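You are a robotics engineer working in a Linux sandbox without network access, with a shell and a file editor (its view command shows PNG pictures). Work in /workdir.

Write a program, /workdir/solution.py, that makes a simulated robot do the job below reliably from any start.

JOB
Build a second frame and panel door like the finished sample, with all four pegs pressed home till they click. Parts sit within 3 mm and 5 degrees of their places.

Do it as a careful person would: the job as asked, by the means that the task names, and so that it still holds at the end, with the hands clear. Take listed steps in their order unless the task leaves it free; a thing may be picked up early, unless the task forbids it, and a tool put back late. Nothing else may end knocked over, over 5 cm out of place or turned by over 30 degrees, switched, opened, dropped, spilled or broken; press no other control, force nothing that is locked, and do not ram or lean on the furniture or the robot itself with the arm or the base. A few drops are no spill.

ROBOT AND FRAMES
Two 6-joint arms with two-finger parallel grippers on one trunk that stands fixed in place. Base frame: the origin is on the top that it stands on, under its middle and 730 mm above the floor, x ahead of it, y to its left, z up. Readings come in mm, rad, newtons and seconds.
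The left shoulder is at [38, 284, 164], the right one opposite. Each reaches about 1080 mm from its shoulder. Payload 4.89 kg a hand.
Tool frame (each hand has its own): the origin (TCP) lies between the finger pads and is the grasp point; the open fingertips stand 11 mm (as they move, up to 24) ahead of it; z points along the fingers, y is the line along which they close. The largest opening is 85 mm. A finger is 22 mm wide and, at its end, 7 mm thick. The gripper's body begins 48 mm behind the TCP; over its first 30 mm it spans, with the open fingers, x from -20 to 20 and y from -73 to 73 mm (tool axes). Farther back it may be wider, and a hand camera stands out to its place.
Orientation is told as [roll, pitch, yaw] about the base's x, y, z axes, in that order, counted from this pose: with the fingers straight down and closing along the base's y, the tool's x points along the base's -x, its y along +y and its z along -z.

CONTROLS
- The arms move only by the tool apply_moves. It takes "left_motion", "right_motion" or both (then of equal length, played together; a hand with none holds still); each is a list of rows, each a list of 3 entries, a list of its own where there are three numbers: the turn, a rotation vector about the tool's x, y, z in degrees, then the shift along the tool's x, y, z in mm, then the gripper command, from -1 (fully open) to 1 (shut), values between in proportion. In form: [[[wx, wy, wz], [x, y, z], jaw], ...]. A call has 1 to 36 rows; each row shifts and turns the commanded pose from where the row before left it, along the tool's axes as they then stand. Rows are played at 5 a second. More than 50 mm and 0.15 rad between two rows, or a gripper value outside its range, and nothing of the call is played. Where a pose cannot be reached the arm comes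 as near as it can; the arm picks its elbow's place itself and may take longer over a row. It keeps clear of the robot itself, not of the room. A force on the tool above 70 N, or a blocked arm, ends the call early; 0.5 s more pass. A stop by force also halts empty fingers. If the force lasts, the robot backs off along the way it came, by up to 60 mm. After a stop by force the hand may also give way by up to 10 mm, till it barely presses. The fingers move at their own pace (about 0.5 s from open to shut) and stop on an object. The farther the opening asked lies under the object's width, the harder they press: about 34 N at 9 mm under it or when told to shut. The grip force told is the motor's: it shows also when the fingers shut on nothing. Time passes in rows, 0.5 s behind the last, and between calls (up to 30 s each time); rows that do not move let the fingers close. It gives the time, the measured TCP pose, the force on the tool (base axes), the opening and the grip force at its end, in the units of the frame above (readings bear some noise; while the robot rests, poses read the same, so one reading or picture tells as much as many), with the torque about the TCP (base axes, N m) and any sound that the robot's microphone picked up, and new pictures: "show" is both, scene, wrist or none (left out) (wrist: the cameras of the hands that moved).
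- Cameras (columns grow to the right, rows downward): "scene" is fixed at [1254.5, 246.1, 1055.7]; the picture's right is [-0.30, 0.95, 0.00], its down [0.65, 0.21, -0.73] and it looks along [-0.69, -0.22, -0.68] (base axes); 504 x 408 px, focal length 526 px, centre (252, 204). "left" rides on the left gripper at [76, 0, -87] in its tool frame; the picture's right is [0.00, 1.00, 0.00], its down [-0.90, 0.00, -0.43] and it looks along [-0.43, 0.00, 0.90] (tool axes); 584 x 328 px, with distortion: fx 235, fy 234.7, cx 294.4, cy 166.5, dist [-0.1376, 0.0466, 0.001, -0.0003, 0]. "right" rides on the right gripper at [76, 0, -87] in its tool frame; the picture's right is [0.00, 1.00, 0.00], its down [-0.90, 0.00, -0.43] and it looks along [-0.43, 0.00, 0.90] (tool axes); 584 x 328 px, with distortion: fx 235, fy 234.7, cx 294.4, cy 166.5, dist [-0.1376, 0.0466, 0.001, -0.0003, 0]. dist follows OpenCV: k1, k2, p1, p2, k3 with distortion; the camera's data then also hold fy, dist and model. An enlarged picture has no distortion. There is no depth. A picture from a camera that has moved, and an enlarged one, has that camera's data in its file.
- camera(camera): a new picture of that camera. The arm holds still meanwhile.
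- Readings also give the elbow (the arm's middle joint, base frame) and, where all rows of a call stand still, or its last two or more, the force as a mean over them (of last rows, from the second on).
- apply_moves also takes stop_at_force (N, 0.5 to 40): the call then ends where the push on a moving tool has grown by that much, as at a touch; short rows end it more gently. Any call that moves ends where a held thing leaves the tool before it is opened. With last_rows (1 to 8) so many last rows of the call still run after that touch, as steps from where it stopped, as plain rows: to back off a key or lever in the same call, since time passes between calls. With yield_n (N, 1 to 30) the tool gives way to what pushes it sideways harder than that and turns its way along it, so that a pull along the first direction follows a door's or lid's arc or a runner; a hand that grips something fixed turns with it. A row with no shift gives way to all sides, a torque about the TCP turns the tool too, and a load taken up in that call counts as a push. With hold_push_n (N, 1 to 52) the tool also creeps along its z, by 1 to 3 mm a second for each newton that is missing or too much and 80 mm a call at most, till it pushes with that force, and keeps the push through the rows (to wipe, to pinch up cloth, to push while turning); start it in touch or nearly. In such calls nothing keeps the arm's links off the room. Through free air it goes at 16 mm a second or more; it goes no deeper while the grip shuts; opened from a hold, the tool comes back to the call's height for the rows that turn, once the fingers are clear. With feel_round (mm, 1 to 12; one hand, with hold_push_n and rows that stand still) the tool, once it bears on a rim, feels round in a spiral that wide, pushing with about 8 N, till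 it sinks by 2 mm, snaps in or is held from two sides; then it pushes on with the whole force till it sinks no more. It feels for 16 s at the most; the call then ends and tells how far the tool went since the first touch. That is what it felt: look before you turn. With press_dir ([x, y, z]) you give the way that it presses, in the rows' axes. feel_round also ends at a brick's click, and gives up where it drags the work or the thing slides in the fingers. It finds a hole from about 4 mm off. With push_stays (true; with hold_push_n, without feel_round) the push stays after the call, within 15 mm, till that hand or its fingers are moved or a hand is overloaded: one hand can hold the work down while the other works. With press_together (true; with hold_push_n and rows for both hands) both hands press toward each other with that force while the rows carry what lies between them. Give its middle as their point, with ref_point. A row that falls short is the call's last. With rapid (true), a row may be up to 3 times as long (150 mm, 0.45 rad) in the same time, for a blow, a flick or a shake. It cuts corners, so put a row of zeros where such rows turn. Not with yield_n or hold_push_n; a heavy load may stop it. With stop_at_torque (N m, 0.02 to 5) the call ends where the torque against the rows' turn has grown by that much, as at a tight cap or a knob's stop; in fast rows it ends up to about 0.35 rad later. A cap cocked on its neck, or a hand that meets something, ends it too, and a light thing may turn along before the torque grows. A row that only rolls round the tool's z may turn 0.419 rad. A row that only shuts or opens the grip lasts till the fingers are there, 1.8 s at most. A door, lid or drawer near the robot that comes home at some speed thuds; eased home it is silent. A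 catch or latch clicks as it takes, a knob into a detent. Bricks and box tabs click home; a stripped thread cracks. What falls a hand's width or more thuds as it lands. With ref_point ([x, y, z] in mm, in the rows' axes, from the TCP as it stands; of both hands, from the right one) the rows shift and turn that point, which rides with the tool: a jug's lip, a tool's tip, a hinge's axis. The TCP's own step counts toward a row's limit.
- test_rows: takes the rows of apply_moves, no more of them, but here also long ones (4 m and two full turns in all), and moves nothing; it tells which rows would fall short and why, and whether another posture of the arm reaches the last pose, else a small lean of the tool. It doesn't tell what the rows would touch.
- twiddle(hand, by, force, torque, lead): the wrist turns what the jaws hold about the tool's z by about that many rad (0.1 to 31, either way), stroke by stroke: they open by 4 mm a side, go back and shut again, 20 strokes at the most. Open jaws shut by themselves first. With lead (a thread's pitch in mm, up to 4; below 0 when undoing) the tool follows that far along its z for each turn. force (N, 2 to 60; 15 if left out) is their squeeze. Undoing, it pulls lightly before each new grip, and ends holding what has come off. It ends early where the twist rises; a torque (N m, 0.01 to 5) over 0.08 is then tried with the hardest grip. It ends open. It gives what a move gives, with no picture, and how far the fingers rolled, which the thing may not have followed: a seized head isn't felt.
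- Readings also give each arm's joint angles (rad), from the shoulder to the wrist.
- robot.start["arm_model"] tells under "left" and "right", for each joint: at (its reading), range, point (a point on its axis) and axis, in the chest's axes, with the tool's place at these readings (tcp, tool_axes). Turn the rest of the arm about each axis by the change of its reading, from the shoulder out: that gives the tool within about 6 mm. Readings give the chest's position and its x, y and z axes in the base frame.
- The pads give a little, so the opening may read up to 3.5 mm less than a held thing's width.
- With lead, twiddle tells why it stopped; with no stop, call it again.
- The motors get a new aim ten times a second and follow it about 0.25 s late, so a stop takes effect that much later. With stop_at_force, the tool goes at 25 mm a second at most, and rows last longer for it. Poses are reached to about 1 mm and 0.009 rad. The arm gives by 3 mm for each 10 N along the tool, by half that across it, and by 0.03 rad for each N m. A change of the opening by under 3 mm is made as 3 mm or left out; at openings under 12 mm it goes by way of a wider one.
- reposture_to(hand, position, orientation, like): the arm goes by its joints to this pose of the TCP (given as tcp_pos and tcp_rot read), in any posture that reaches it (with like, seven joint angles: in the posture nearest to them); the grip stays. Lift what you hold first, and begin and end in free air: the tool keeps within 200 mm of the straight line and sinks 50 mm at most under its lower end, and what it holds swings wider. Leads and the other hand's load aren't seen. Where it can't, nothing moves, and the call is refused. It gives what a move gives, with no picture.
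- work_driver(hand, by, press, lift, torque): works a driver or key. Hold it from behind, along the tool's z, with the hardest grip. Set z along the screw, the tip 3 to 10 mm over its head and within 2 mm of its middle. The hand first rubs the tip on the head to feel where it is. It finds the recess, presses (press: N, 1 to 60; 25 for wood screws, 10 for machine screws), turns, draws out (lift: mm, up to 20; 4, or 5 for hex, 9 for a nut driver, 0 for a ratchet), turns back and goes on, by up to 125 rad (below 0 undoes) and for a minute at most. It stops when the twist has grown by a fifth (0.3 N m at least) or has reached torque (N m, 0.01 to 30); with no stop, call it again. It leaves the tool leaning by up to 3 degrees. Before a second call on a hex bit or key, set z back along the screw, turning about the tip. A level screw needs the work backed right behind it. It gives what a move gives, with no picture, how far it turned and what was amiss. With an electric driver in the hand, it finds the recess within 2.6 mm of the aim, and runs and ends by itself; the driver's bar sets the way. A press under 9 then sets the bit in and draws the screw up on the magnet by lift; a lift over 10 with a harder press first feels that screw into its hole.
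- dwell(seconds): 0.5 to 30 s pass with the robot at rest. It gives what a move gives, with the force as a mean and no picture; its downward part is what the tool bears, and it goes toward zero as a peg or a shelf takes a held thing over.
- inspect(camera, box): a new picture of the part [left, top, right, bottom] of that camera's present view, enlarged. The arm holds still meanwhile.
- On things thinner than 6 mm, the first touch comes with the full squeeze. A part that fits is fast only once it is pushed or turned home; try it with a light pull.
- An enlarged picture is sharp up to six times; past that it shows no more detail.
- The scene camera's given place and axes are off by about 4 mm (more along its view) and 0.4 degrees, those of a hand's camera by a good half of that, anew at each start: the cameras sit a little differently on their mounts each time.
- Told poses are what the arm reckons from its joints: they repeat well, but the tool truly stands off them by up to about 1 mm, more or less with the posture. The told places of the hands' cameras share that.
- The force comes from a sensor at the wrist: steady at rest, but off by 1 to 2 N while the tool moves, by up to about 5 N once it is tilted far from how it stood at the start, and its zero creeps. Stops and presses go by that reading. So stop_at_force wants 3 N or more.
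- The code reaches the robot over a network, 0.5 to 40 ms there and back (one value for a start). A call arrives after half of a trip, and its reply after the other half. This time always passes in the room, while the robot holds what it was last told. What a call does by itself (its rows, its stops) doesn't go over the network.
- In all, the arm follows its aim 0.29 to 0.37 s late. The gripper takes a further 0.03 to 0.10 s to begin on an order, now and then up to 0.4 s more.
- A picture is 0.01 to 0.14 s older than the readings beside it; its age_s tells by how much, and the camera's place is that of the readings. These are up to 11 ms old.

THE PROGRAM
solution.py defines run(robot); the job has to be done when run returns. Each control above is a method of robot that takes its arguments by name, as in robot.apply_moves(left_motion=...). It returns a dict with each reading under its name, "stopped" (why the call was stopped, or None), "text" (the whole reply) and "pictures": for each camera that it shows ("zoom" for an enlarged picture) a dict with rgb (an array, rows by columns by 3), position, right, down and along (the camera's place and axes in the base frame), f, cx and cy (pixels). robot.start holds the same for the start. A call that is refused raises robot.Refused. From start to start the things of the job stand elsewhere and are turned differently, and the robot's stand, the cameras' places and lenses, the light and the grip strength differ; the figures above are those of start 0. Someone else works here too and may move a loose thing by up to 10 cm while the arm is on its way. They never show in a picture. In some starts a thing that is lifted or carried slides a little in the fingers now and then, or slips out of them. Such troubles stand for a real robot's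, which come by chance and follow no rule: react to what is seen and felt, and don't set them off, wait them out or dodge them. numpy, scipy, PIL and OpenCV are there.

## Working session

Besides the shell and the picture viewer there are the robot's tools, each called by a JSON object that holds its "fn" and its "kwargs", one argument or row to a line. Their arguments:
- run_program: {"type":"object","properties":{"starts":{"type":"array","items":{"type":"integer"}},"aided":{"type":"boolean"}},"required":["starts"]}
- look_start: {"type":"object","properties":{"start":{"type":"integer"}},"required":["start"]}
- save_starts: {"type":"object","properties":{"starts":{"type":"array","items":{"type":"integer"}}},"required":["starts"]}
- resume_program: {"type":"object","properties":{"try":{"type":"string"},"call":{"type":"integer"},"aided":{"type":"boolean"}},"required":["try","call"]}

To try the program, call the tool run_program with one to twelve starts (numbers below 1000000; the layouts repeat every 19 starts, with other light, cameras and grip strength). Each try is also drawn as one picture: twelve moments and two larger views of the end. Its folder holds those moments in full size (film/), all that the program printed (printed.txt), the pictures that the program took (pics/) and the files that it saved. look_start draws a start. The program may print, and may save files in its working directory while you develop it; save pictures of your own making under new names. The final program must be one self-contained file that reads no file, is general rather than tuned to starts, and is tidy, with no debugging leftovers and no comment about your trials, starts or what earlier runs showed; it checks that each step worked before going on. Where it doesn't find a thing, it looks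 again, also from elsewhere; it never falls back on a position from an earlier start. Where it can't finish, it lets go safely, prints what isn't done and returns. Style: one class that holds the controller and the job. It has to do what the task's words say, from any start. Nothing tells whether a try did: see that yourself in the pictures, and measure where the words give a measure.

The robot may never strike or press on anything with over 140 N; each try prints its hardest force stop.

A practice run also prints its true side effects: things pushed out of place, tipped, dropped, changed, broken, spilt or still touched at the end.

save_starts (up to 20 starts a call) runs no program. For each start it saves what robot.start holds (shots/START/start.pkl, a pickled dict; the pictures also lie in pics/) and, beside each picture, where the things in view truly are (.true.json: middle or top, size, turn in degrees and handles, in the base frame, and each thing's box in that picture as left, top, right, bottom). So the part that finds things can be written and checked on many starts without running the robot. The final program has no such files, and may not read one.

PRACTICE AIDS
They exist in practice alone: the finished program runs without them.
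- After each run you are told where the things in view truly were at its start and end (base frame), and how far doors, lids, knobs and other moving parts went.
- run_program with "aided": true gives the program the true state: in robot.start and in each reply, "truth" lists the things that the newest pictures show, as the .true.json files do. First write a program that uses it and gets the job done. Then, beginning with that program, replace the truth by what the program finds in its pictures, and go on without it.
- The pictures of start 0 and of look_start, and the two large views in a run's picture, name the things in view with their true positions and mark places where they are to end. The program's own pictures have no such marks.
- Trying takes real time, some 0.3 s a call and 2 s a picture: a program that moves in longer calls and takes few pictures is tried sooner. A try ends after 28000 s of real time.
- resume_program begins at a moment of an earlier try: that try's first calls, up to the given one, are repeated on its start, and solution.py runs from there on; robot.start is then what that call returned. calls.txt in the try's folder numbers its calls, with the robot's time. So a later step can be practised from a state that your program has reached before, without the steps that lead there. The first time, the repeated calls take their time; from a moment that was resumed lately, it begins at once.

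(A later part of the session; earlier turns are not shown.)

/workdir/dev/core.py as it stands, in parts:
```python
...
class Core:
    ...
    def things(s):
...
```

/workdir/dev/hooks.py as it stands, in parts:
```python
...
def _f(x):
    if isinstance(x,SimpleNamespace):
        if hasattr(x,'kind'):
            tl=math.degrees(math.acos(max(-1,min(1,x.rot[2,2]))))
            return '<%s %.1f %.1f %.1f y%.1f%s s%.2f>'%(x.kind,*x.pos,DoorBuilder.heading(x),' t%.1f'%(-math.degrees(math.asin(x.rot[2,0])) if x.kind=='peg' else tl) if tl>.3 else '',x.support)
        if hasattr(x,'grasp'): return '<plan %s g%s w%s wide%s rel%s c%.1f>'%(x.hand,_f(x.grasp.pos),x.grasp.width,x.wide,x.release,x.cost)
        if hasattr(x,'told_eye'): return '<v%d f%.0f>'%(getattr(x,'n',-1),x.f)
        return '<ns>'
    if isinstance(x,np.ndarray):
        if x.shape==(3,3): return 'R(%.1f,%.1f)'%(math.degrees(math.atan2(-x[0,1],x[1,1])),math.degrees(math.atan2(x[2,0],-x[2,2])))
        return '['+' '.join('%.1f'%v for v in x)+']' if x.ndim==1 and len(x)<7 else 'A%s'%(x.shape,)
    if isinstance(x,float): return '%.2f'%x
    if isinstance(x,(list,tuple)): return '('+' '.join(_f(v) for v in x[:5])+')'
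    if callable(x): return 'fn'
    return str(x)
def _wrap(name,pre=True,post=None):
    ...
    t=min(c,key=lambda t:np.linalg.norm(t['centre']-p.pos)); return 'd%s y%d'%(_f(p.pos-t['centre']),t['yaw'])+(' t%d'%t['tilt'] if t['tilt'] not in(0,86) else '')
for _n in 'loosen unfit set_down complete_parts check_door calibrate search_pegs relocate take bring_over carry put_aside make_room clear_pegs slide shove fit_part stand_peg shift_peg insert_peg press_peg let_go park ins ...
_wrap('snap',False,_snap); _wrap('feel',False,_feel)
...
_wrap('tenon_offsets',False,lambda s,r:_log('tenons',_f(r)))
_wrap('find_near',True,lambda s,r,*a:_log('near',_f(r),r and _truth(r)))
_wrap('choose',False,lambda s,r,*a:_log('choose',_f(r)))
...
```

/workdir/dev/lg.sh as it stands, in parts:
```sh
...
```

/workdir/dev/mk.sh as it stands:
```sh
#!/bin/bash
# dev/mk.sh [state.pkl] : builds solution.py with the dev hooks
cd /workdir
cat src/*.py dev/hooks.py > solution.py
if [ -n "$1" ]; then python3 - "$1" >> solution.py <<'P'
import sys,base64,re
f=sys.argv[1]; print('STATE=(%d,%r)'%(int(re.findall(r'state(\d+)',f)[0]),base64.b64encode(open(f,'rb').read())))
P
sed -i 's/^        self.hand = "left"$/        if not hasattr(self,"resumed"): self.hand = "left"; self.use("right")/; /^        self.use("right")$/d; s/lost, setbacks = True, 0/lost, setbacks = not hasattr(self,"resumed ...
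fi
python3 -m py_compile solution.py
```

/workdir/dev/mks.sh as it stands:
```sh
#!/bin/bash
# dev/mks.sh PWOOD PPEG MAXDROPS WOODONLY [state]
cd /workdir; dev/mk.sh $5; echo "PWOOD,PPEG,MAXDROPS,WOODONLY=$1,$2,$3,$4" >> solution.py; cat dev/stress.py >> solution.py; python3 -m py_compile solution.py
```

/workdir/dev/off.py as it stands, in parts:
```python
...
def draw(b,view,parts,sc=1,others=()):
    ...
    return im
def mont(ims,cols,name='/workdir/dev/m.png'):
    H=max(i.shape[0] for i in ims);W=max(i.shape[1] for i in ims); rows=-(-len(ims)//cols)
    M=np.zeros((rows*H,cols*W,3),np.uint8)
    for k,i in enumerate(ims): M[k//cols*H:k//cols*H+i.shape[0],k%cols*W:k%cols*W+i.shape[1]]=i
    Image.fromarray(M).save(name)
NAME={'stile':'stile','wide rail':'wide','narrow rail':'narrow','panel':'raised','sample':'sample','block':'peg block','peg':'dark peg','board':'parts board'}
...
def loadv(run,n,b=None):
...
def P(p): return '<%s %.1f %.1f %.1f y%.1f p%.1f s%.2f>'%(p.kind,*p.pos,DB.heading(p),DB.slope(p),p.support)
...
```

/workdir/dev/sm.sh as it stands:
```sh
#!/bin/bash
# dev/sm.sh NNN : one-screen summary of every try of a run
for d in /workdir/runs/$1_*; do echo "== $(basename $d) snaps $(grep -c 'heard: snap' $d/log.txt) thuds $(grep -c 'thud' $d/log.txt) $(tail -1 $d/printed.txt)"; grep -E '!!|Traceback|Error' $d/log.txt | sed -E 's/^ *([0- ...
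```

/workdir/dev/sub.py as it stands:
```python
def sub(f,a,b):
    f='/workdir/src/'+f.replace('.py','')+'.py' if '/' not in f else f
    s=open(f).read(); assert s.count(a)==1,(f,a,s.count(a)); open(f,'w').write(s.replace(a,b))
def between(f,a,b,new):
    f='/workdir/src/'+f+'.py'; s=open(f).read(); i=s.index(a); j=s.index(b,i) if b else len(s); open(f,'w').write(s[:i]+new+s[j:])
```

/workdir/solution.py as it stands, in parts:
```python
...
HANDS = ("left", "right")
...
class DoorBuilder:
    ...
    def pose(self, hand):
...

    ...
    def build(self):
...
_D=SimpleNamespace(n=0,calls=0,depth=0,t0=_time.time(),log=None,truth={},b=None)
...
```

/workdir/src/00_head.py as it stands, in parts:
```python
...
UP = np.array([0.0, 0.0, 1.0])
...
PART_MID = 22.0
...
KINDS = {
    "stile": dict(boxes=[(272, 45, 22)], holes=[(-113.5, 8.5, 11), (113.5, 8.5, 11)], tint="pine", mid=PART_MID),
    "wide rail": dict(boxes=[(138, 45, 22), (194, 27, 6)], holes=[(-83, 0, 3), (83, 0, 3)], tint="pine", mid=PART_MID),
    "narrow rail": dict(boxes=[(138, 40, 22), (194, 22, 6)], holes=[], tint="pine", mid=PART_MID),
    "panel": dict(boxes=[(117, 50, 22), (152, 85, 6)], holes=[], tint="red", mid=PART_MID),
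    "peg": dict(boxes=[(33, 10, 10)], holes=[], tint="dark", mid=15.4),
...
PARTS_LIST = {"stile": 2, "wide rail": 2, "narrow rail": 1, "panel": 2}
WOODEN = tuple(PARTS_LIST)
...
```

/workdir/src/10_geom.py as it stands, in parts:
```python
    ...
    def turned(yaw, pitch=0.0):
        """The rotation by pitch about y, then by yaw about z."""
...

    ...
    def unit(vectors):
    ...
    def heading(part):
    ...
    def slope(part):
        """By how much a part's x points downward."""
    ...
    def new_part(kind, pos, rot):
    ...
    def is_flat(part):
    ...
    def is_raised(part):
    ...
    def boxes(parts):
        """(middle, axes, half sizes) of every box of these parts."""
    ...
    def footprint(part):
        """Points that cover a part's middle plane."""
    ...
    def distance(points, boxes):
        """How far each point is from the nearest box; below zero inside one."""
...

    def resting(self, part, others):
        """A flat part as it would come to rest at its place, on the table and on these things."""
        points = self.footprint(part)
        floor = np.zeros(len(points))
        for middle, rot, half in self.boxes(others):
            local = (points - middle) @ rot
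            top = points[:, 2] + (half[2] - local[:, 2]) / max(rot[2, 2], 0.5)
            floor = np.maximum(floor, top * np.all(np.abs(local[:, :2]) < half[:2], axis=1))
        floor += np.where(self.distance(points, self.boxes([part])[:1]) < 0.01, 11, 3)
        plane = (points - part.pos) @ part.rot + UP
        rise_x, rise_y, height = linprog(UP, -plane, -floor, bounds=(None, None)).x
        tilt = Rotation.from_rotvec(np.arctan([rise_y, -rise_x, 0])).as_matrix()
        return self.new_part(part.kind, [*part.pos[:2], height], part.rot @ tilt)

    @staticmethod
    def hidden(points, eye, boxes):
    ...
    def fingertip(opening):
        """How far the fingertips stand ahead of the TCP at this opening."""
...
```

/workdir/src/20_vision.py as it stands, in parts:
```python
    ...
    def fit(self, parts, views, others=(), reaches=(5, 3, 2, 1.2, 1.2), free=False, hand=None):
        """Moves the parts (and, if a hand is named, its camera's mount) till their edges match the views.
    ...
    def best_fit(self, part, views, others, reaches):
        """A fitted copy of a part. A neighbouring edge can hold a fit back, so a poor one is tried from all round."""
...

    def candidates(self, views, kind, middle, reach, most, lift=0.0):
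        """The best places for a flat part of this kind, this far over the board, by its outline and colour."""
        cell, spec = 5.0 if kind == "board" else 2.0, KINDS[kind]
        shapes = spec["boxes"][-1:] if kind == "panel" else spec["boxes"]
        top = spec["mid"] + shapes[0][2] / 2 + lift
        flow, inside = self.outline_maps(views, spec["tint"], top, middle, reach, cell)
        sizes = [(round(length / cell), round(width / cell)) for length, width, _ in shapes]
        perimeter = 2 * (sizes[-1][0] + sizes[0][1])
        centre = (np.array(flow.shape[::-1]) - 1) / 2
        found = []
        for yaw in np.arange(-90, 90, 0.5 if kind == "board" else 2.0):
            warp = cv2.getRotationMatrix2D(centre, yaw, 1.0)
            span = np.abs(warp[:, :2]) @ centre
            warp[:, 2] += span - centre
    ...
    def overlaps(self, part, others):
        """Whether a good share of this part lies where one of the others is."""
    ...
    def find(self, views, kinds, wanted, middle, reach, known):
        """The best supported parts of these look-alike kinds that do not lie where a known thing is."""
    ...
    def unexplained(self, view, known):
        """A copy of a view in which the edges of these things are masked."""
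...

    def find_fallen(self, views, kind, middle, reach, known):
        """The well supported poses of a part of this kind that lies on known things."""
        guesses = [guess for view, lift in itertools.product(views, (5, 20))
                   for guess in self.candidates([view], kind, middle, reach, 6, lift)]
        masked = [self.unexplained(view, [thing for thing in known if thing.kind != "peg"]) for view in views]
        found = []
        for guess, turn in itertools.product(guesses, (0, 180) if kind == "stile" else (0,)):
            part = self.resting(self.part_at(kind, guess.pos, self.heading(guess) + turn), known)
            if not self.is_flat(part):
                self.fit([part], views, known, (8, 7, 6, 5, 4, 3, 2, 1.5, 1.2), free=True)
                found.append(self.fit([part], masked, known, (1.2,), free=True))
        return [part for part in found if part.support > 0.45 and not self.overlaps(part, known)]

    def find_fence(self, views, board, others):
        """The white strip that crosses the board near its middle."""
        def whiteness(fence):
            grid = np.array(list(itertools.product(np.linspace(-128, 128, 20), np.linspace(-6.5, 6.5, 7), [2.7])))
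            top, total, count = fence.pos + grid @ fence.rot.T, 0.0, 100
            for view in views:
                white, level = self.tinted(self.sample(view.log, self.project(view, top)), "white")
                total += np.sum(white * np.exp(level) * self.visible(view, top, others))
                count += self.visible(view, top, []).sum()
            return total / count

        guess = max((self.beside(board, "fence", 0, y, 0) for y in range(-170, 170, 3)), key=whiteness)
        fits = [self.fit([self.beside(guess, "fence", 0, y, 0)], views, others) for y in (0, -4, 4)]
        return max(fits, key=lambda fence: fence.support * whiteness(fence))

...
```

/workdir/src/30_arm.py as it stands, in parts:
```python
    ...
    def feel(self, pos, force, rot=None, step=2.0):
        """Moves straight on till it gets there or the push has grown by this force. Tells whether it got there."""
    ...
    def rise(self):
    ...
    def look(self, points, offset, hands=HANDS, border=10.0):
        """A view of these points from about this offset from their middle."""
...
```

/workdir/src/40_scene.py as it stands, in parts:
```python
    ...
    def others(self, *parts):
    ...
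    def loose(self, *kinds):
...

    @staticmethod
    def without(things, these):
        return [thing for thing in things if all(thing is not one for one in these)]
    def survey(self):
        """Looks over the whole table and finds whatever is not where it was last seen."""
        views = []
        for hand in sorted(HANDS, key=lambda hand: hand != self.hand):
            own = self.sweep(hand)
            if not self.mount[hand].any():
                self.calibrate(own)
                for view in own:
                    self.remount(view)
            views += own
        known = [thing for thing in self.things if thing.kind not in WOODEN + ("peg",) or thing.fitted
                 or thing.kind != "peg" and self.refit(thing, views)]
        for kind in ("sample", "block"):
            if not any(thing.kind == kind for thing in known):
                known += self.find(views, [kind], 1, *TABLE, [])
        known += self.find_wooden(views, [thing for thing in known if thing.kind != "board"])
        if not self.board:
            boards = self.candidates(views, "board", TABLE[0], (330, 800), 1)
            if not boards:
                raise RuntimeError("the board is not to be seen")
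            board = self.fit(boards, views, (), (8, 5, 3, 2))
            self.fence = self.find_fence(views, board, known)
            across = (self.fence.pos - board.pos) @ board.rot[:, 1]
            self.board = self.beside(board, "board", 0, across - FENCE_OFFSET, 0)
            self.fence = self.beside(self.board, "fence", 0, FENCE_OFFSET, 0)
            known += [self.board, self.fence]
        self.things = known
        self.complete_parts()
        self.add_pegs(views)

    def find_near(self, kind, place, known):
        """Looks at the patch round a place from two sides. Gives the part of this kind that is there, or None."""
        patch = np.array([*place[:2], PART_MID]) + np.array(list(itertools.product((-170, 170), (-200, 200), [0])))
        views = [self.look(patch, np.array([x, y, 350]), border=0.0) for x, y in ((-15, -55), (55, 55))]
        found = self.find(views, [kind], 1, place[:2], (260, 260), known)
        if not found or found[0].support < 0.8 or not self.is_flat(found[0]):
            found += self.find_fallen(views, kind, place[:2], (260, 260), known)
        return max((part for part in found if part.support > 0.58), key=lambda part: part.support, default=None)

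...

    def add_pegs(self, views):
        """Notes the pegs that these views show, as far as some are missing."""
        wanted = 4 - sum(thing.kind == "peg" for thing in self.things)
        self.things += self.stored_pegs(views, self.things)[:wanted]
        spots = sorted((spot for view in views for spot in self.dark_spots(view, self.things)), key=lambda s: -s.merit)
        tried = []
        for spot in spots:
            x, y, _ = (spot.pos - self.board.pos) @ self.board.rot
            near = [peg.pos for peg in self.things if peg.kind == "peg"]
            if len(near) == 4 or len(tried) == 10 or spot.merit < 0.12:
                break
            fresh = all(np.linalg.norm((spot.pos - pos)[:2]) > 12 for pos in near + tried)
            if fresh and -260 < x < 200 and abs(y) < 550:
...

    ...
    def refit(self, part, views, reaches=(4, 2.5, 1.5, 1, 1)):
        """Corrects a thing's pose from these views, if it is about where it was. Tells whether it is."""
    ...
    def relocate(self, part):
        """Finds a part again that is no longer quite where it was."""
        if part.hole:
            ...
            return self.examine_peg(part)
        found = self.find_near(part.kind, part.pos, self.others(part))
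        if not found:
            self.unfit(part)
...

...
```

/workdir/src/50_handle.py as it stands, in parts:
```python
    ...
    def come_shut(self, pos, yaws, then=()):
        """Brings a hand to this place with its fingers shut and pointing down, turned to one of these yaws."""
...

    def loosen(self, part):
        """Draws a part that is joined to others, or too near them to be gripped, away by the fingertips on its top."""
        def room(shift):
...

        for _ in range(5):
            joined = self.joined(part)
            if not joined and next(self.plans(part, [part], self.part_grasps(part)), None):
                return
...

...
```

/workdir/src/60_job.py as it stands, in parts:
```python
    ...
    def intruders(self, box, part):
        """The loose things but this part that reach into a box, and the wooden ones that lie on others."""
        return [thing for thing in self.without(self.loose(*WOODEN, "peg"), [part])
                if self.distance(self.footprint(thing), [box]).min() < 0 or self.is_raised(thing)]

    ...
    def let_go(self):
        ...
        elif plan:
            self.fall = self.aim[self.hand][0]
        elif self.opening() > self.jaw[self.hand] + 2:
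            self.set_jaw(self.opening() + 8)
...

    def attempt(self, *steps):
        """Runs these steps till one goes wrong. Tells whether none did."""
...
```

```bash
cd /workdir && cp -r src dev/src_bak_040 && cat > /tmp/e8.py <<'E'
import sys; sys.path.insert(0,'/workdir/dev')
from sub import *
sub('/workdir/dev/hooks.py',"-math.degrees(math.asin(x.rot[2,0]))","DoorBuilder.slope(x)")
between('10_geom','    def resting(','    @staticmethod\n    def hidden','''    def resting(self, part, others):
        """A part that is flat or on its edge as it would come to rest at its place, on the table and these things."""
        points, frame = self.footprint(part), self.turned(self.heading(part))
        floor = np.zeros(len(points))
        for middle, rot, half in self.boxes(others):
            local = (points - middle) @ rot
            top = points[:, 2] + (half[2] - local[:, 2]) / max(rot[2, 2], 0.5)
            floor = np.maximum(floor, top * np.all(np.abs(local[:, :2]) < half[:2], axis=1))
        offsets = (points - part.pos) @ frame
        under = np.where(self.distance(points, self.boxes([part])[:1]) < 0.01, 11, 3) * part.rot[2, 2] - offsets[:, 2]
        rise_x, rise_y, height = linprog(UP, -offsets * [1, 1, 0] - UP, -floor - under, bounds=(None, None)).x
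        tilt = Rotation.from_rotvec(frame @ np.arctan([rise_y, -rise_x, 0])).as_matrix()
        return self.new_part(part.kind, [*part.pos[:2], height], tilt @ part.rot)

''')
sub('20_vision','''    def candidates(self, views, kind, middle, reach, most, lift=0.0):
        """The best places for a flat part of this kind, this far over the board, by its outline and colour."""''','''    def candidates(self, views, kind, middle, reach, most, lift=0.0, on_edge=False):
        """The best places for a part of this kind, this far over the board, by its outline and colour."""''')
sub('20_vision','''        top = spec["mid"] + shapes[0][2] / 2 + lift
''','''        if on_edge:
            shapes = [(length, height, width) for length, width, height in shapes]
        top = spec["mid"] + shapes[0][2] / 2 + lift
''')
between('20_vision','    def find_fallen(','    def find_fence(','''    def find_fallen(self, views, kind, middle, reach, known):
        """Poses for a part of this kind that lies on known things or stands on its edge."""
        postures = [(5, 0, 0), (20, 0, 0)] + [(5, 0, 180), (20, 0, 180)] * (kind == "stile")     # lift, roll and turn
        postures += [(15, 90, 0)] * (kind != "panel")
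        found = []
        for view, (lift, roll, turn) in itertools.product(views, postures):
            for guess in self.candidates([view], kind, middle, reach, 6, lift, roll > 0):
                guess.rot = guess.rot @ Rotation.from_euler("zx", [turn, roll], degrees=True).as_matrix()
                part = self.resting(guess, known)
                if not self.is_flat(part):
                    found.append(self.fit([part], views, known, (8, 7, 6, 5, 4, 3, 2, 1.5, 1.2), free=True))
        return found

''')
between('40_scene','    def find_near(','    def add_pegs(','''    def views_round(self, place):
        """Two views of the patch round a place."""
        patch = np.array([*place[:2], PART_MID]) + np.array(list(itertools.product((-170, 170), (-200, 200), [0])))
        return [self.look(patch, np.array([x, y, 350]), border=0.0) for x, y in ((-15, -55), (55, 55))]

    def find_near(self, kind, place, views, known, guesses=()):
        """The part of this kind that the views round a place show, however it lies; or None."""
        masked = [self.unexplained(view, [thing for thing in known if thing.kind != "peg"]) for view in views]

        def proven(parts):
            parts = [self.fit([part], masked, known, (1.2,), free=not self.is_flat(part)) for part in parts]
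            return [part for part in parts if part.support > 0.58 and not self.overlaps(part, known)]

        found = proven(self.find(views, [kind], 1, place[:2], (260, 260), known)
                       + [self.best_fit(guess, views, known, (5, 3, 2, 1.2)) for guess in guesses])
        if not any(part.support > 0.8 and self.is_flat(part) for part in found):
            found += proven(self.find_fallen(views, kind, place[:2], (260, 260), known))
        return max(found, key=lambda part: part.support, default=None)

    def lacking(self):
        return [kind for kind, count in PARTS_LIST.items() if sum(thing.kind == kind for thing in self.things) < count]

    def search_parts(self, place):
        """Looks round a place for the wooden parts that are not known."""
        views = self.views_round(place) if self.lacking() else []
        for kind in self.lacking():
            self.things += filter(None, [self.find_near(kind, place, views, self.things)])

    def complete_parts(self):
        """Takes a closer look at the parts that have shown poorly, and searches for those that have not shown."""
        doubtful = [part for part in self.loose(*WOODEN) if part.support < 0.7]
        if self.fall is not None:
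            self.search_parts(self.fall)
        for part in reversed(doubtful):
            self.attempt(functools.partial(self.relocate, part))
        for y, x in itertools.product((0, 200, -200, 400, -400), (-60, 80)):
            self.search_parts(self.board.pos + [x, y, 0])
        if self.lacking():
            raise RuntimeError(f"a {self.lacking()[0]} is not to be seen")

''')
sub('40_scene','''        known = [thing for thing in self.things if thing.kind not in WOODEN + ("peg",) or thing.fitted
                 or thing.kind != "peg" and self.refit(thing, views)]
''','''        for part in self.loose(*WOODEN):
            self.refit(part, views)
        known = self.others(*self.loose("peg"))
''')
sub('40_scene','''        found = self.find_near(part.kind, part.pos, self.others(part))
''','''        found = self.find_near(part.kind, part.pos, self.views_round(part.pos), self.others(part), [part])
''')
sub('50_handle','''    def loosen(self, part):''','''    def topple(self, part):
        """Tips over a part that stands on its edge, toward the side with more room."""
        across = self.unit(part.rot[:, 2] * [1, 1, 0])
        around = self.boxes(self.others(part, self.board, self.fence))
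        way = max((across, -across), key=lambda way: self.distance(self.footprint(part) + 45 * way, around).mean())
        top = part.pos + (KINDS[part.kind]["boxes"][0][1] / 2 - 7 + self.fingertip(0)) * UP
        start, end = top - 31 * way, top + 15 * way
        self.come_shut(start + 20 * UP, self.heading(part) + np.array([0, 180]), [start, end])
        if self.feel(start, 5.0):
            self.feel(end, 8.0)
        self.rise()
        self.relocate(part)

    def loosen(self, part):''')
sub('50_handle','''            joined = self.joined(part)
''','''            if abs(part.rot[2, 2]) < 0.6:
                self.topple(part)
                continue
            joined = self.joined(part)
''')
sub('60_job','''        return [thing for thing in self.without(self.loose(*WOODEN, "peg"), [part])
                if self.distance(self.footprint(thing), [box]).min() < 0 or self.is_raised(thing)]''','''        return [thing for thing in self.loose(*WOODEN, "peg") if self.is_raised(thing)
                or thing is not part and self.distance(self.footprint(thing), [box]).min() < 0]''')
sub('60_job','''"""The loose things but this part that reach into a box, and the wooden ones that lie on others."""''','''"""The wooden parts that lie on others, and the loose things but this part that reach into a box."""''')
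sub('60_job','''            self.fall = self.aim[self.hand][0]
''','''            self.things, self.fall = self.others(plan.part), self.aim[self.hand][0]
''')
sub('/workdir/dev/hooks.py',"_wrap('find_near',True,","_wrap('find_near',False,")
sub('/workdir/dev/hooks.py',"for _n in 'loosen unfit","for _n in 'topple loosen unfit")
E
python3 /tmp/e8.py && cat > /tmp/t2.py <<'E'
import sys; sys.path.insert(0,'/workdir/dev')
from off import *
run=sys.argv[1]; n1,n2=map(int,sys.argv[2].split(',')); kind=sys.argv[3]
b,v1=loadv(run,n1); b,v2=loadv(run,n2,b)
if len(sys.argv)>4: b.things=[t for i,t in enumerate(b.things) if i!=int(sys.argv[4])]
for i,t in enumerate(b.things): print(i,P(t),t.fitted)
print([(t['name'],t['centre'],t['yaw'],t['tilt']) for t in v2.truth if NAME[kind] in t['name']])
t0=time.time()
place=(v1.eye+v2.eye)/2-[20,0,0]
f=b.find_near(kind,place,[v1,v2],b.things)
print(time.time()-t0,f and P(f),f and f.rot[2].round(2))
print([P(p)+'%.2f'%p.rot[2,2] for p in b.find_fallen([v1,v2],kind,place[:2],(260,260),b.things) if p.support>.4])
mont([draw(b,v,[f] if f else [],1,b.things) for v in (v1,v2)],2)
E
python3 /tmp/t2.py 040_start6 32,33 'wide rail'
```

```text
0 <sample 346.5 -408.1 22.0 y-0.1 p-0.0 s1.00> False
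1 <block 231.2 -172.0 20.0 y-90.2 p0.0 s0.98> False
2 <stile 347.8 499.0 22.0 y179.8 p-0.0 s0.98> False
3 <stile 347.3 -17.6 22.0 y-0.1 p-0.0 s0.94> False
4 <narrow rail 401.8 -172.3 22.0 y-90.2 p0.0 s0.90> False
5 <wide rail 479.7 -172.5 22.0 y-90.1 p0.0 s0.96> False
6 <panel 434.9 353.2 22.0 y-70.3 p-0.0 s0.96> False
7 <panel 269.8 286.5 22.0 y-73.6 p-0.0 s0.84> False
8 <board 360.6 -0.6 5.5 y-0.1 p-0.0 s1.00> False
9 <fence 359.4 -48.6 13.5 y-0.1 p0.0 s0.00> False
[('wide door rail', [480.0, -172.0, 22.0], 90.0, 0), ('wide door rail', [324.0, -117.0, 39.0], -72.0, 90)]
3.710150957107544 <wide rail 323.7 -116.1 40.0 y-72.3 p4.8 s0.95> [-0.08  1.    0.01]
['<wide rail 479.1 -174.0 41.1 y-89.7 p1.0 s0.41>0.99', '<wide rail 471.4 -181.6 41.9 y-90.4 p-0.6 s0.49>0.99', '<wide rail 323.7 -116.2 39.9 y-72.3 p4.8 s0.96>0.01', '<wide rail 528.3 56.3 26.6 y-91.1 p-2.0 s0.47>-0.01', '<wide rail 527.1 25.8 28.7 y-91.4 p-2.1 s0.41>-0.02', '<wide rail 478.7 -172.1 34.6 y-89.8 p4.6 s0.44>1.00', '<wide rail 459.0 -436.2 24.3 y-90.1 p0.4 s0.42>1.00', '<wide rail 479.1 -174.0 41.1 y-89.7 p1.0 s0.41>0.99', '<wide rail 458.6 -433.0 25.5 y-90.4 p-0.8 s0.45>1.00', '<wide rail 456.7 -380.6 45.5 y-90.6 p-3.2 s0.42>1.00', '<wide rail 323.7 -116.2 39.9 y-72.3 p4.8 s0.96>0.01']
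```

```bash
cd /workdir && cat > dev/anycall.py <<'E'

def _main(b):
    _D.calls=CALL+1
    b.aim={h:b.pose(h) for h in HANDS}
    b.hand=min(HANDS,key=lambda h:b.aim[h][0][2]); b.parked={h for h in HANDS if h!=b.hand}
    b.jaw={h:b.reply[h+'_opening'] for h in HANDS}; b.load=None; b.fall=b.aim[b.hand][0]
    if GONE is not None: b.things=b.others(min(b.loose(*WOODEN,'peg'),key=lambda t:np.linalg.norm(t.pos[:2]-GONE)))
    b.attempt(b.let_go,b.survey,b.inspect_door)
    b.build()
E
ls runs/040_start6/state* runs/040_start1/state* | head -4; dev/mks.sh 0 0 0 1 runs/040_start6/state0067.pkl; echo "CALL,GONE=83,(420,43)" >> solution.py; cat dev/anycall.py >> solution.py; echo "MOST_STEPS=2" >> solution.py
```

```text
runs/040_start1/state0067.pkl
runs/040_start1/state0124.pkl
runs/040_start1/state0336.pkl
runs/040_start1/state0386.pkl
```

{"fn": "resume_program", "kwargs": {
  "try": "040_start6",
  "call": 83,
  "aided": true
}}

```text
start 6: the program ran to its end; ended at 271 s after 114 calls; force stops 0; side effects: none; picture: runs/041_start6/film.png
truly, at the start (base frame, mm): door stile middle [348.0, 498.0, 22.0], turned -90.0 degrees; narrow door rail middle [402.0, -172.0, 22.0], turned 90.0 degrees; wide door rail middle [480.0, -172.0, 22.0], turned 90.0 degrees; wide door rail middle [420.0, 44.0, 22.0], turned 2.0 degrees; raised panel middle [434.0, 353.0, 22.0], turned 110.0 degrees; raised panel middle [269.0, 286.0, 22.0], turned 106.0 degrees; door stile middle [348.0, -18.0, 22.0], turned 90.0 degrees; panel door parts board middle [360.0, 0.0, 8.0], turned 90.0 degrees; peg block middle [232.0, -172.0, 20.0], turned 90.0 degrees
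truly, at the end (base frame, mm): door stile middle [348.0, 498.0, 22.0], turned -90.0 degrees; narrow door rail middle [348.0, 73.0, 22.0], turned 90.0 degrees; wide door rail middle [480.0, -172.0, 22.0], turned 90.0 degrees; wide door rail middle [299.0, -181.0, 22.0], turned -90.0 degrees; raised panel middle [434.0, 353.0, 22.0], turned 110.0 degrees; raised panel middle [269.0, 286.0, 22.0], turned 106.0 degrees; dark peg middle [191.0, -6.0, 15.0], turned -93.0 degrees; dark peg middle [197.0, -124.0, 15.0], turned 171.0 degrees; dark peg middle [180.0, -243.0, 12.0], turned -152.0 degrees; dark peg middle [160.0, -275.0, 5.0], turned 88.0 degrees; door stile middle [348.0, -18.0, 22.0], turned 90.0 degrees
Not done: near rail, far rail, near panel, far panel, second stile, 0 of the pegs
real 180 s, calls 197, pics 26
```

```bash
cd /workdir && W=140 dev/lg.sh 041_start6 | grep -v -E '^[0-9]+ <(sample|block|board|fence|peg|panel|wide|narrow|stile)' | head -30
```

```text
84 survey
116 near <wide rail 323.6 -116.2 39.8 y-72.3 t89.4 s0.95> d[-0.4 0.8 0.8] y-72 t90
119 door
119 clear_pegs
119 choose (first stile <stile 346.9 -17.8 y-0.2 s0.98>)
119 topple <wide rail 322.8 -117.1 39.8 y-72.2 t89.4 s0.83>
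124 feel [308.5 -121.7 79.2] 8 ok [0.1 0.7 0.0] F [-0.2 0.0 -0.7]
131 near <wide rail 296.8 -120.5 28.1 y-77.2 t5.4 s0.99> d[-1.2 0.5 0.1] y-77 t175
131 relocated <wide rail 296.8 -120.5 28.1 y-77.2 t5.4 s0.99> d[-1.2 0.5 0.1] y-77 t175
131 carry <wide rail 296.8 -120.5 28.1 y-77.2 t5.4 s0.99> (<wide rail 299.1 -180.4 y89.9> <wide rail 299.1 -180.4 y-90.1>)
146 load slid 1.11
151 misfit first stile [0.6 0.1]
151 choose (middle rail <narrow rail 401.6 -172.3 y-90.1 s0.94>)
151 misfit middle rail [-245.8 55.0]
151 carry <narrow rail 401.6 -172.3 y-90.1 s0.94> (<narrow rail 347.8 110.8 y89.8> <narrow rail 347.8 110.8 y-90.2>)
166 load slid 1.52
174 door first :<stile 346.7 -18.0 y-0.2 s0.98>d[-1.3 -0.0 0.0] y90
174 misfit middle rail [37.6 0.5]
174 slide <narrow rail 346.6 111.1 y-90.2 s1.00> middle rail
190 feel [347.9 41.9 38.2] 7 STOP [0.5 1.6 0.2] F [-0.4 1.6 -0.6]
195 door first :<stile 346.5 -18.2 y-0.2 s0.96>d[-1.5 -0.2 0.0] y90
195 misfit middle rail [0.0 0.7]
```

```bash
cd /workdir && dev/mks.sh 0.3 0.35 6 0
```

```text
(no output)
```

{"fn": "run_program", "kwargs": {
  "starts": [0,4,5,7,10,11,12,13],
  "aided": true
}}

```text
start 0: the program ran to its end; ended at 1104 s after 901 calls; force stops 0; side effects: none; picture: runs/042_start0/film.png
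truly, at the start (base frame, mm): door stile middle [348.0, 398.0, 22.0], turned -90.0 degrees; narrow door rail middle [402.0, -272.0, 22.0], turned 90.0 degrees; wide door rail middle [480.0, -272.0, 22.0], turned 90.0 degrees; wide door rail middle [324.0, -272.0, 22.0], turned -90.0 degrees; raised panel middle [469.0, 245.0, 22.0], turned -170.0 degrees; raised panel middle [214.0, 258.0, 22.0], turned 47.0 degrees; dark peg middle [224.0, -147.0, 18.0], turned -147.0 degrees; dark peg middle [260.0, -118.0, 15.0], turned -110.0 degrees; dark peg middle [261.0, -58.0, 15.0], turned 119.0 degrees; door stile middle [455.0, 51.0, 22.0], turned -40.0 degrees; panel door parts board middle [360.0, -100.0, 8.0], turned 90.0 degrees; peg block middle [232.0, -272.0, 20.0], turned 90.0 degrees; split spindle middle [236.0, 485.0, 82.0], turned 90.0 degrees
truly, at the end (base frame, mm): door stile middle [365.0, -118.0, 22.0], turned 90.0 degrees; narrow door rail middle [366.0, -26.0, 22.0], turned 90.0 degrees; wide door rail middle [479.0, -26.0, 22.0], turned 90.0 degrees; wide door rail middle [252.0, -26.0, 22.0], turned -90.0 degrees; raised panel middle [421.0, -27.0, 22.0], turned -90.0 degrees; raised panel middle [310.0, -27.0, 22.0], turned 90.0 degrees; dark peg middle [253.0, 57.0, 30.0], turned 75.0 degrees; dark peg middle [252.0, -110.0, 30.0], turned 106.0 degrees; dark peg middle [479.0, -110.0, 30.0], turned 165.0 degrees; dark peg middle [480.0, 57.0, 30.0], turned 164.0 degrees; door stile middle [366.0, 65.0, 22.0], turned -90.0 degrees
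Setback: a move was stopped: injected drop
Setback: a move was stopped: injected drop
Setback: a move was stopped: stopped in row 12 (right hand): the held thing left the tool; the commanded pose is now the measured one
real 934 s, calls 901, pics 184

start 4: the program ran to its end; ended at 2227 s after 1989 calls; force stops 0; side effects: none; picture: runs/042_start4/film.png
truly, at the start (base frame, mm): door stile middle [414.0, 441.0, 20.0], turned -106.0 degrees; narrow door rail middle [473.0, -271.0, 22.0], turned 58.0 degrees; wide door rail middle [466.0, -15.0, 22.0], turned 175.0 degrees; wide door rail middle [324.0, -272.0, 22.0], turned -90.0 degrees; raised panel middle [492.0, 235.0, 22.0], turned -110.0 degrees; raised panel middle [168.0, 193.0, 20.0], turned 12.0 degrees; dark peg middle [200.0, -197.0, 15.0], turned 124.0 degrees; dark peg middle [172.0, -286.0, 10.0], turned -147.0 degrees; dark peg middle [194.0, -349.0, 15.0], turned -158.0 degrees; door stile middle [348.0, -118.0, 22.0], turned 90.0 degrees; panel door parts board middle [360.0, -100.0, 8.0], turned 90.0 degrees; peg block middle [232.0, -272.0, 20.0], turned 90.0 degrees
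truly, at the end (base frame, mm): door stile middle [349.0, 65.0, 22.0], turned -90.0 degrees; narrow door rail middle [348.0, -27.0, 22.0], turned 90.0 degrees; wide door rail middle [462.0, -27.0, 22.0], turned 90.0 degrees; wide door rail middle [235.0, -27.0, 22.0], turned -90.0 degrees; raised panel middle [404.0, -26.0, 22.0], turned -90.0 degrees; raised panel middle [293.0, -27.0, 22.0], turned -90.0 degrees; dark peg middle [270.0, 10.0, 37.0], turned -136.0 degrees; door stile middle [348.0, -118.0, 22.0], turned 90.0 degrees
Setback: a move was stopped: injected drop
Setback: a move was stopped: injected drop
Setback: a move was stopped: injected drop
Setback: no peg is to be seen
Setback: no peg is to be seen
Setback: no peg is to be seen
Setback: no peg is to be seen
Setback: no peg is to be seen
Setback: no peg is to be seen
Setback: no peg is to be seen
Not done: 1 of the pegs
real 1733 s, calls 1989, pics 472

start 5: the program ran to its end; ended at 2004 s after 1832 calls; force stops 0; side effects: none; picture: runs/042_start5/film.png
truly, at the start (base frame, mm): door stile middle [348.0, 498.0, 22.0], turned -90.0 degrees; narrow door rail middle [402.0, -172.0, 22.0], turned 90.0 degrees; wide door rail middle [480.0, -172.0, 22.0], turned 90.0 degrees; wide door rail middle [433.0, 64.0, 22.0], turned -8.0 degrees; raised panel middle [459.0, 355.0, 22.0], turned -5.0 degrees; raised panel middle [187.0, 191.0, 22.0], turned 111.0 degrees; door stile middle [348.0, -18.0, 22.0], turned 90.0 degrees; panel door parts board middle [360.0, 0.0, 8.0], turned 90.0 degrees; peg block middle [232.0, -172.0, 20.0], turned 90.0 degrees
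truly, at the end (base frame, mm): door stile middle [348.0, 165.0, 22.0], turned -90.0 degrees; narrow door rail middle [348.0, 73.0, 22.0], turned 90.0 degrees; wide door rail middle [235.0, 73.0, 22.0], turned -90.0 degrees; wide door rail middle [462.0, 73.0, 22.0], turned 90.0 degrees; raised panel middle [403.0, 74.0, 22.0], turned -90.0 degrees; raised panel middle [292.0, 74.0, 22.0], turned 90.0 degrees; door stile middle [348.0, -18.0, 22.0], turned 90.0 degrees
Setback: a move was stopped: injected drop
Setback: a move was stopped: injected drop
Setback: a move was stopped: injected drop
Setback: no peg is to be seen
Setback: no peg is to be seen
Setback: no peg is to be seen
Setback: no peg is to be seen
Setback: no peg is to be seen
Setback: no peg is to be seen
Setback: no peg is to be seen
Not done: 1 of the pegs
real 1577 s, calls 1832, pics 474

start 7: the program ran to its end; ended at 1276 s after 1032 calls; force stops 0; side effects: pdoor rail0 on the floor; picture: runs/042_start7/film.png
truly, at the start (base frame, mm): door stile middle [348.0, 398.0, 22.0], turned -90.0 degrees; narrow door rail middle [402.0, -272.0, 22.0], turned 90.0 degrees; wide door rail middle [534.0, -274.0, 22.0], turned -91.0 degrees; wide door rail middle [324.0, -272.0, 22.0], turned -90.0 degrees; raised panel middle [463.0, 175.0, 22.0], turned -90.0 degrees; raised panel middle [227.0, 202.0, 22.0], turned 11.0 degrees; door stile middle [348.0, -118.0, 22.0], turned 90.0 degrees; finished sample door middle [348.0, -508.0, 29.0], turned 90.0 degrees; panel door parts board middle [360.0, -100.0, 8.0], turned 90.0 degrees; peg block middle [232.0, -272.0, 20.0], turned 90.0 degrees; split spindle middle [236.0, 485.0, 82.0], turned 90.0 degrees; turned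 knob middle [225.0, 562.0, 193.0], turned 90.0 degrees
truly, at the end (base frame, mm): door stile middle [348.0, 398.0, 22.0], turned -90.0 degrees; narrow door rail middle [348.0, -26.0, 22.0], turned 89.0 degrees; wide door rail middle [1312.0, -59.0, -719.0], turned -25.0 degrees; wide door rail middle [233.0, -27.0, 22.0], turned -90.0 degrees; raised panel middle [446.0, 306.0, 22.0], turned 0.0 degrees; raised panel middle [227.0, 202.0, 22.0], turned 11.0 degrees; dark peg middle [470.0, -212.0, 15.0], turned -104.0 degrees; dark peg middle [194.0, -279.0, 15.0], turned -86.0 degrees; dark peg middle [199.0, -211.0, 15.0], turned 138.0 degrees; dark peg middle [159.0, -59.0, 5.0], turned 0.0 degrees; door stile middle [346.0, -118.0, 22.0], turned 90.0 degrees
Setback: a move was stopped: injected drop
Setback: a move was stopped: injected drop
Setback: a move was stopped: injected drop
Setback: a wide rail is not to be seen
Setback: a wide rail is not to be seen
Setback: a wide rail is not to be seen
Setback: a wide rail is not to be seen
Setback: a wide rail is not to be seen
Setback: a wide rail is not to be seen
Setback: a wide rail is not to be seen
Not done: far rail, near panel, far panel, second stile, 4 of the pegs
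real 1223 s, calls 1032, pics 302

start 10: the program ran to its end; ended at 1801 s after 1423 calls; force stops 0; side effects: none; picture: runs/042_start10/film.png
truly, at the start (base frame, mm): door stile middle [426.0, 484.0, 22.0], turned 90.0 degrees; narrow door rail middle [402.0, -172.0, 22.0], turned 90.0 degrees; wide door rail middle [480.0, -172.0, 22.0], turned 90.0 degrees; wide door rail middle [324.0, -172.0, 22.0], turned -90.0 degrees; raised panel middle [378.0, 348.0, 22.0], turned -146.0 degrees; raised panel middle [289.0, 160.0, 22.0], turned -94.0 degrees; dark peg middle [275.0, -72.0, 15.0], turned -116.0 degrees; dark peg middle [219.0, -34.0, 15.0], turned 127.0 degrees; dark peg middle [287.0, 43.0, 15.0], turned 132.0 degrees; door stile middle [444.0, 107.0, 22.0], turned -155.0 degrees; panel door parts board middle [360.0, 0.0, 8.0], turned 90.0 degrees
truly, at the end (base frame, mm): door stile middle [346.0, 206.0, 22.0], turned -83.0 degrees; narrow door rail middle [357.0, 114.0, 22.0], turned 97.0 degrees; wide door rail middle [470.0, 129.0, 22.0], turned 97.0 degrees; wide door rail middle [245.0, 100.0, 22.0], turned -83.0 degrees; raised panel middle [412.0, 121.0, 22.0], turned -83.0 degrees; raised panel middle [302.0, 107.0, 22.0], turned -83.0 degrees; dark peg middle [460.0, 24.0, 37.0], turned -67.0 degrees; dark peg middle [255.0, 18.0, 30.0], turned 111.0 degrees; dark peg middle [481.0, 46.0, 30.0], turned -96.0 degrees; dark peg middle [391.0, 108.0, 37.0], turned 45.0 degrees; door stile middle [369.0, 23.0, 22.0], turned 97.0 degrees
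Setback: a move was stopped: injected drop
Setback: a move was stopped: injected drop
Setback: a move was stopped: injected drop
Setback: a move was stopped: injected drop
Setback: a move was stopped: injected drop
Setback: a stile is not where it was seen
Setback: a wide rail is not where it was seen
Setback: a wide rail is not where it was seen
Setback: a stile is not where it was seen
Setback: a wide rail is not where it was seen
Setback: a narrow rail is not where it was seen
Setback: a wide rail is not where it was seen
Setback: a wide rail is not to be seen
Setback: a wide rail is not where it was seen
Setback: a narrow rail is not where it was seen
Not done: near rail, far rail, middle rail, second stile, 3 of the pegs
real 1610 s, calls 1423, pics 327

start 11: the program ran to its end; ended at 2208 s after 1971 calls; force stops 0; side effects: pdoor peg01 on the floor; picture: runs/042_start11/film.png
truly, at the start (base frame, mm): door stile middle [348.0, 498.0, 22.0], turned -90.0 degrees; narrow door rail middle [402.0, -172.0, 22.0], turned 90.0 degrees; wide door rail middle [480.0, -172.0, 22.0], turned 90.0 degrees; wide door rail middle [324.0, -172.0, 22.0], turned -90.0 degrees; raised panel middle [491.0, 361.0, 22.0], turned 97.0 degrees; raised panel middle [223.0, 280.0, 22.0], turned 93.0 degrees; dark peg middle [255.0, -228.0, 15.0], turned 169.0 degrees; dark peg middle [194.0, -262.0, 15.0], turned -115.0 degrees; dark peg middle [270.0, -156.0, 15.0], turned -160.0 degrees; dark peg middle [150.0, -139.0, 5.0], turned 146.0 degrees; door stile middle [411.0, 113.0, 22.0], turned -127.0 degrees; panel door parts board middle [360.0, 0.0, 8.0], turned 90.0 degrees
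truly, at the end (base frame, mm): door stile middle [358.0, 165.0, 22.0], turned -90.0 degrees; narrow door rail middle [358.0, 73.0, 22.0], turned 90.0 degrees; wide door rail middle [244.0, 73.0, 22.0], turned 90.0 degrees; wide door rail middle [472.0, 73.0, 22.0], turned 90.0 degrees; raised panel middle [413.0, 73.0, 22.0], turned 90.0 degrees; raised panel middle [302.0, 73.0, 22.0], turned 90.0 degrees; dark peg middle [275.0, 33.0, 41.0], turned -152.0 degrees; door stile middle [358.0, -18.0, 22.0], turned 90.0 degrees
Setback: a move was stopped: injected drop
Setback: a move was stopped: injected drop
Setback: a move was stopped: injected drop
Setback: a move was stopped: injected drop
Setback: a move was stopped: injected drop
Setback: a move was stopped: injected drop
Setback: no peg is to be seen
Setback: no peg is to be seen
Setback: no peg is to be seen
Setback: no peg is to be seen
Setback: no peg is to be seen
Setback: no peg is to be seen
Setback: no peg is to be seen
Not done: 2 of the pegs
real 1682 s, calls 1971, pics 511

start 12: the program ran to its end; ended at 1435 s after 1213 calls; force stops 0; side effects: pdoor peg10 on the floor; picture: runs/042_start12/film.png
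truly, at the start (base frame, mm): door stile middle [348.0, 498.0, 22.0], turned -90.0 degrees; narrow door rail middle [454.0, 63.0, 22.0], turned -170.0 degrees; wide door rail middle [416.0, -154.0, 22.0], turned -107.0 degrees; wide door rail middle [324.0, -172.0, 22.0], turned -90.0 degrees; raised panel middle [432.0, 362.0, 22.0], turned -147.0 degrees; raised panel middle [230.0, 271.0, 22.0], turned 13.0 degrees; dark peg middle [267.0, -147.0, 15.0], turned -8.0 degrees; door stile middle [348.0, -18.0, 22.0], turned 90.0 degrees; panel door parts board middle [360.0, 0.0, 8.0], turned 90.0 degrees; peg block middle [232.0, -172.0, 20.0], turned 90.0 degrees; turned knob middle [225.0, 662.0, 193.0], turned 90.0 degrees; split spindle middle [236.0, 585.0, 82.0], turned 90.0 degrees
truly, at the end (base frame, mm): door stile middle [361.0, 165.0, 22.0], turned -90.0 degrees; narrow door rail middle [361.0, 73.0, 22.0], turned -90.0 degrees; wide door rail middle [475.0, 74.0, 22.0], turned 90.0 degrees; wide door rail middle [247.0, 73.0, 22.0], turned -90.0 degrees; raised panel middle [417.0, 74.0, 22.0], turned -90.0 degrees; raised panel middle [305.0, 74.0, 22.0], turned 90.0 degrees; dark peg middle [54.0, -109.0, 5.0], turned -161.0 degrees; door stile middle [361.0, -18.0, 22.0], turned 90.0 degrees
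Setback: a move was stopped: stopped in row 5 (left hand): the held thing left the tool; the commanded pose is now the measured one
Setback: a move was stopped: injected drop
Setback: a move was stopped: injected drop
Setback: a move was stopped: injected drop
Setback: a move was stopped: injected drop
Setback: a peg does not find its hole
Setback: a peg does not find its hole
Setback: a move was stopped: stopped in row 2 (left hand): the held thing left the tool; the commanded pose is now the measured one
Setback: no peg is to be seen
Not done: 3 of the pegs
real 1172 s, calls 1213, pics 266

start 13: the program ran to its end; ended at 2086 s after 1943 calls; force stops 0; side effects: none; picture: runs/042_start13/film.png
truly, at the start (base frame, mm): door stile middle [348.0, 498.0, 22.0], turned -90.0 degrees; narrow door rail middle [402.0, -172.0, 22.0], turned 90.0 degrees; wide door rail middle [480.0, -172.0, 22.0], turned 90.0 degrees; wide door rail middle [324.0, -172.0, 22.0], turned -90.0 degrees; raised panel middle [412.0, 368.0, 22.0], turned 90.0 degrees; raised panel middle [215.0, 308.0, 22.0], turned 63.0 degrees; door stile middle [348.0, -18.0, 22.0], turned 90.0 degrees; turned knob middle [225.0, 662.0, 193.0], turned 90.0 degrees; split spindle middle [236.0, 585.0, 82.0], turned 90.0 degrees; panel door parts board middle [360.0, 0.0, 8.0], turned 90.0 degrees; split spindle middle [184.0, 585.0, 82.0], turned -170.0 degrees; spindle block middle [210.0, 585.0, 11.0], turned 90.0 degrees; spindle middle [225.0, 710.0, 96.0], turned 90.0 degrees
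truly, at the end (base frame, mm): door stile middle [349.0, 165.0, 22.0], turned -90.0 degrees; narrow door rail middle [350.0, 73.0, 22.0], turned 90.0 degrees; wide door rail middle [463.0, 73.0, 22.0], turned 90.0 degrees; wide door rail middle [236.0, 73.0, 22.0], turned -90.0 degrees; raised panel middle [405.0, 73.0, 22.0], turned 90.0 degrees; raised panel middle [294.0, 74.0, 22.0], turned 90.0 degrees; dark peg middle [284.0, 72.0, 37.0], turned -62.0 degrees; door stile middle [349.0, -18.0, 22.0], turned 90.0 degrees
Setback: a move was stopped: injected drop
Setback: a move was stopped: injected drop
Setback: a move was stopped: injected drop
Setback: a move was stopped: injected drop
Setback: a move was stopped: injected drop
Setback: no peg is to be seen
Setback: no peg is to be seen
Setback: no peg is to be seen
Setback: no peg is to be seen
Setback: no peg is to be seen
Setback: no peg is to be seen
Setback: no peg is to be seen
Not done: 1 of the pegs
real 1624 s, calls 1943, pics 499
```

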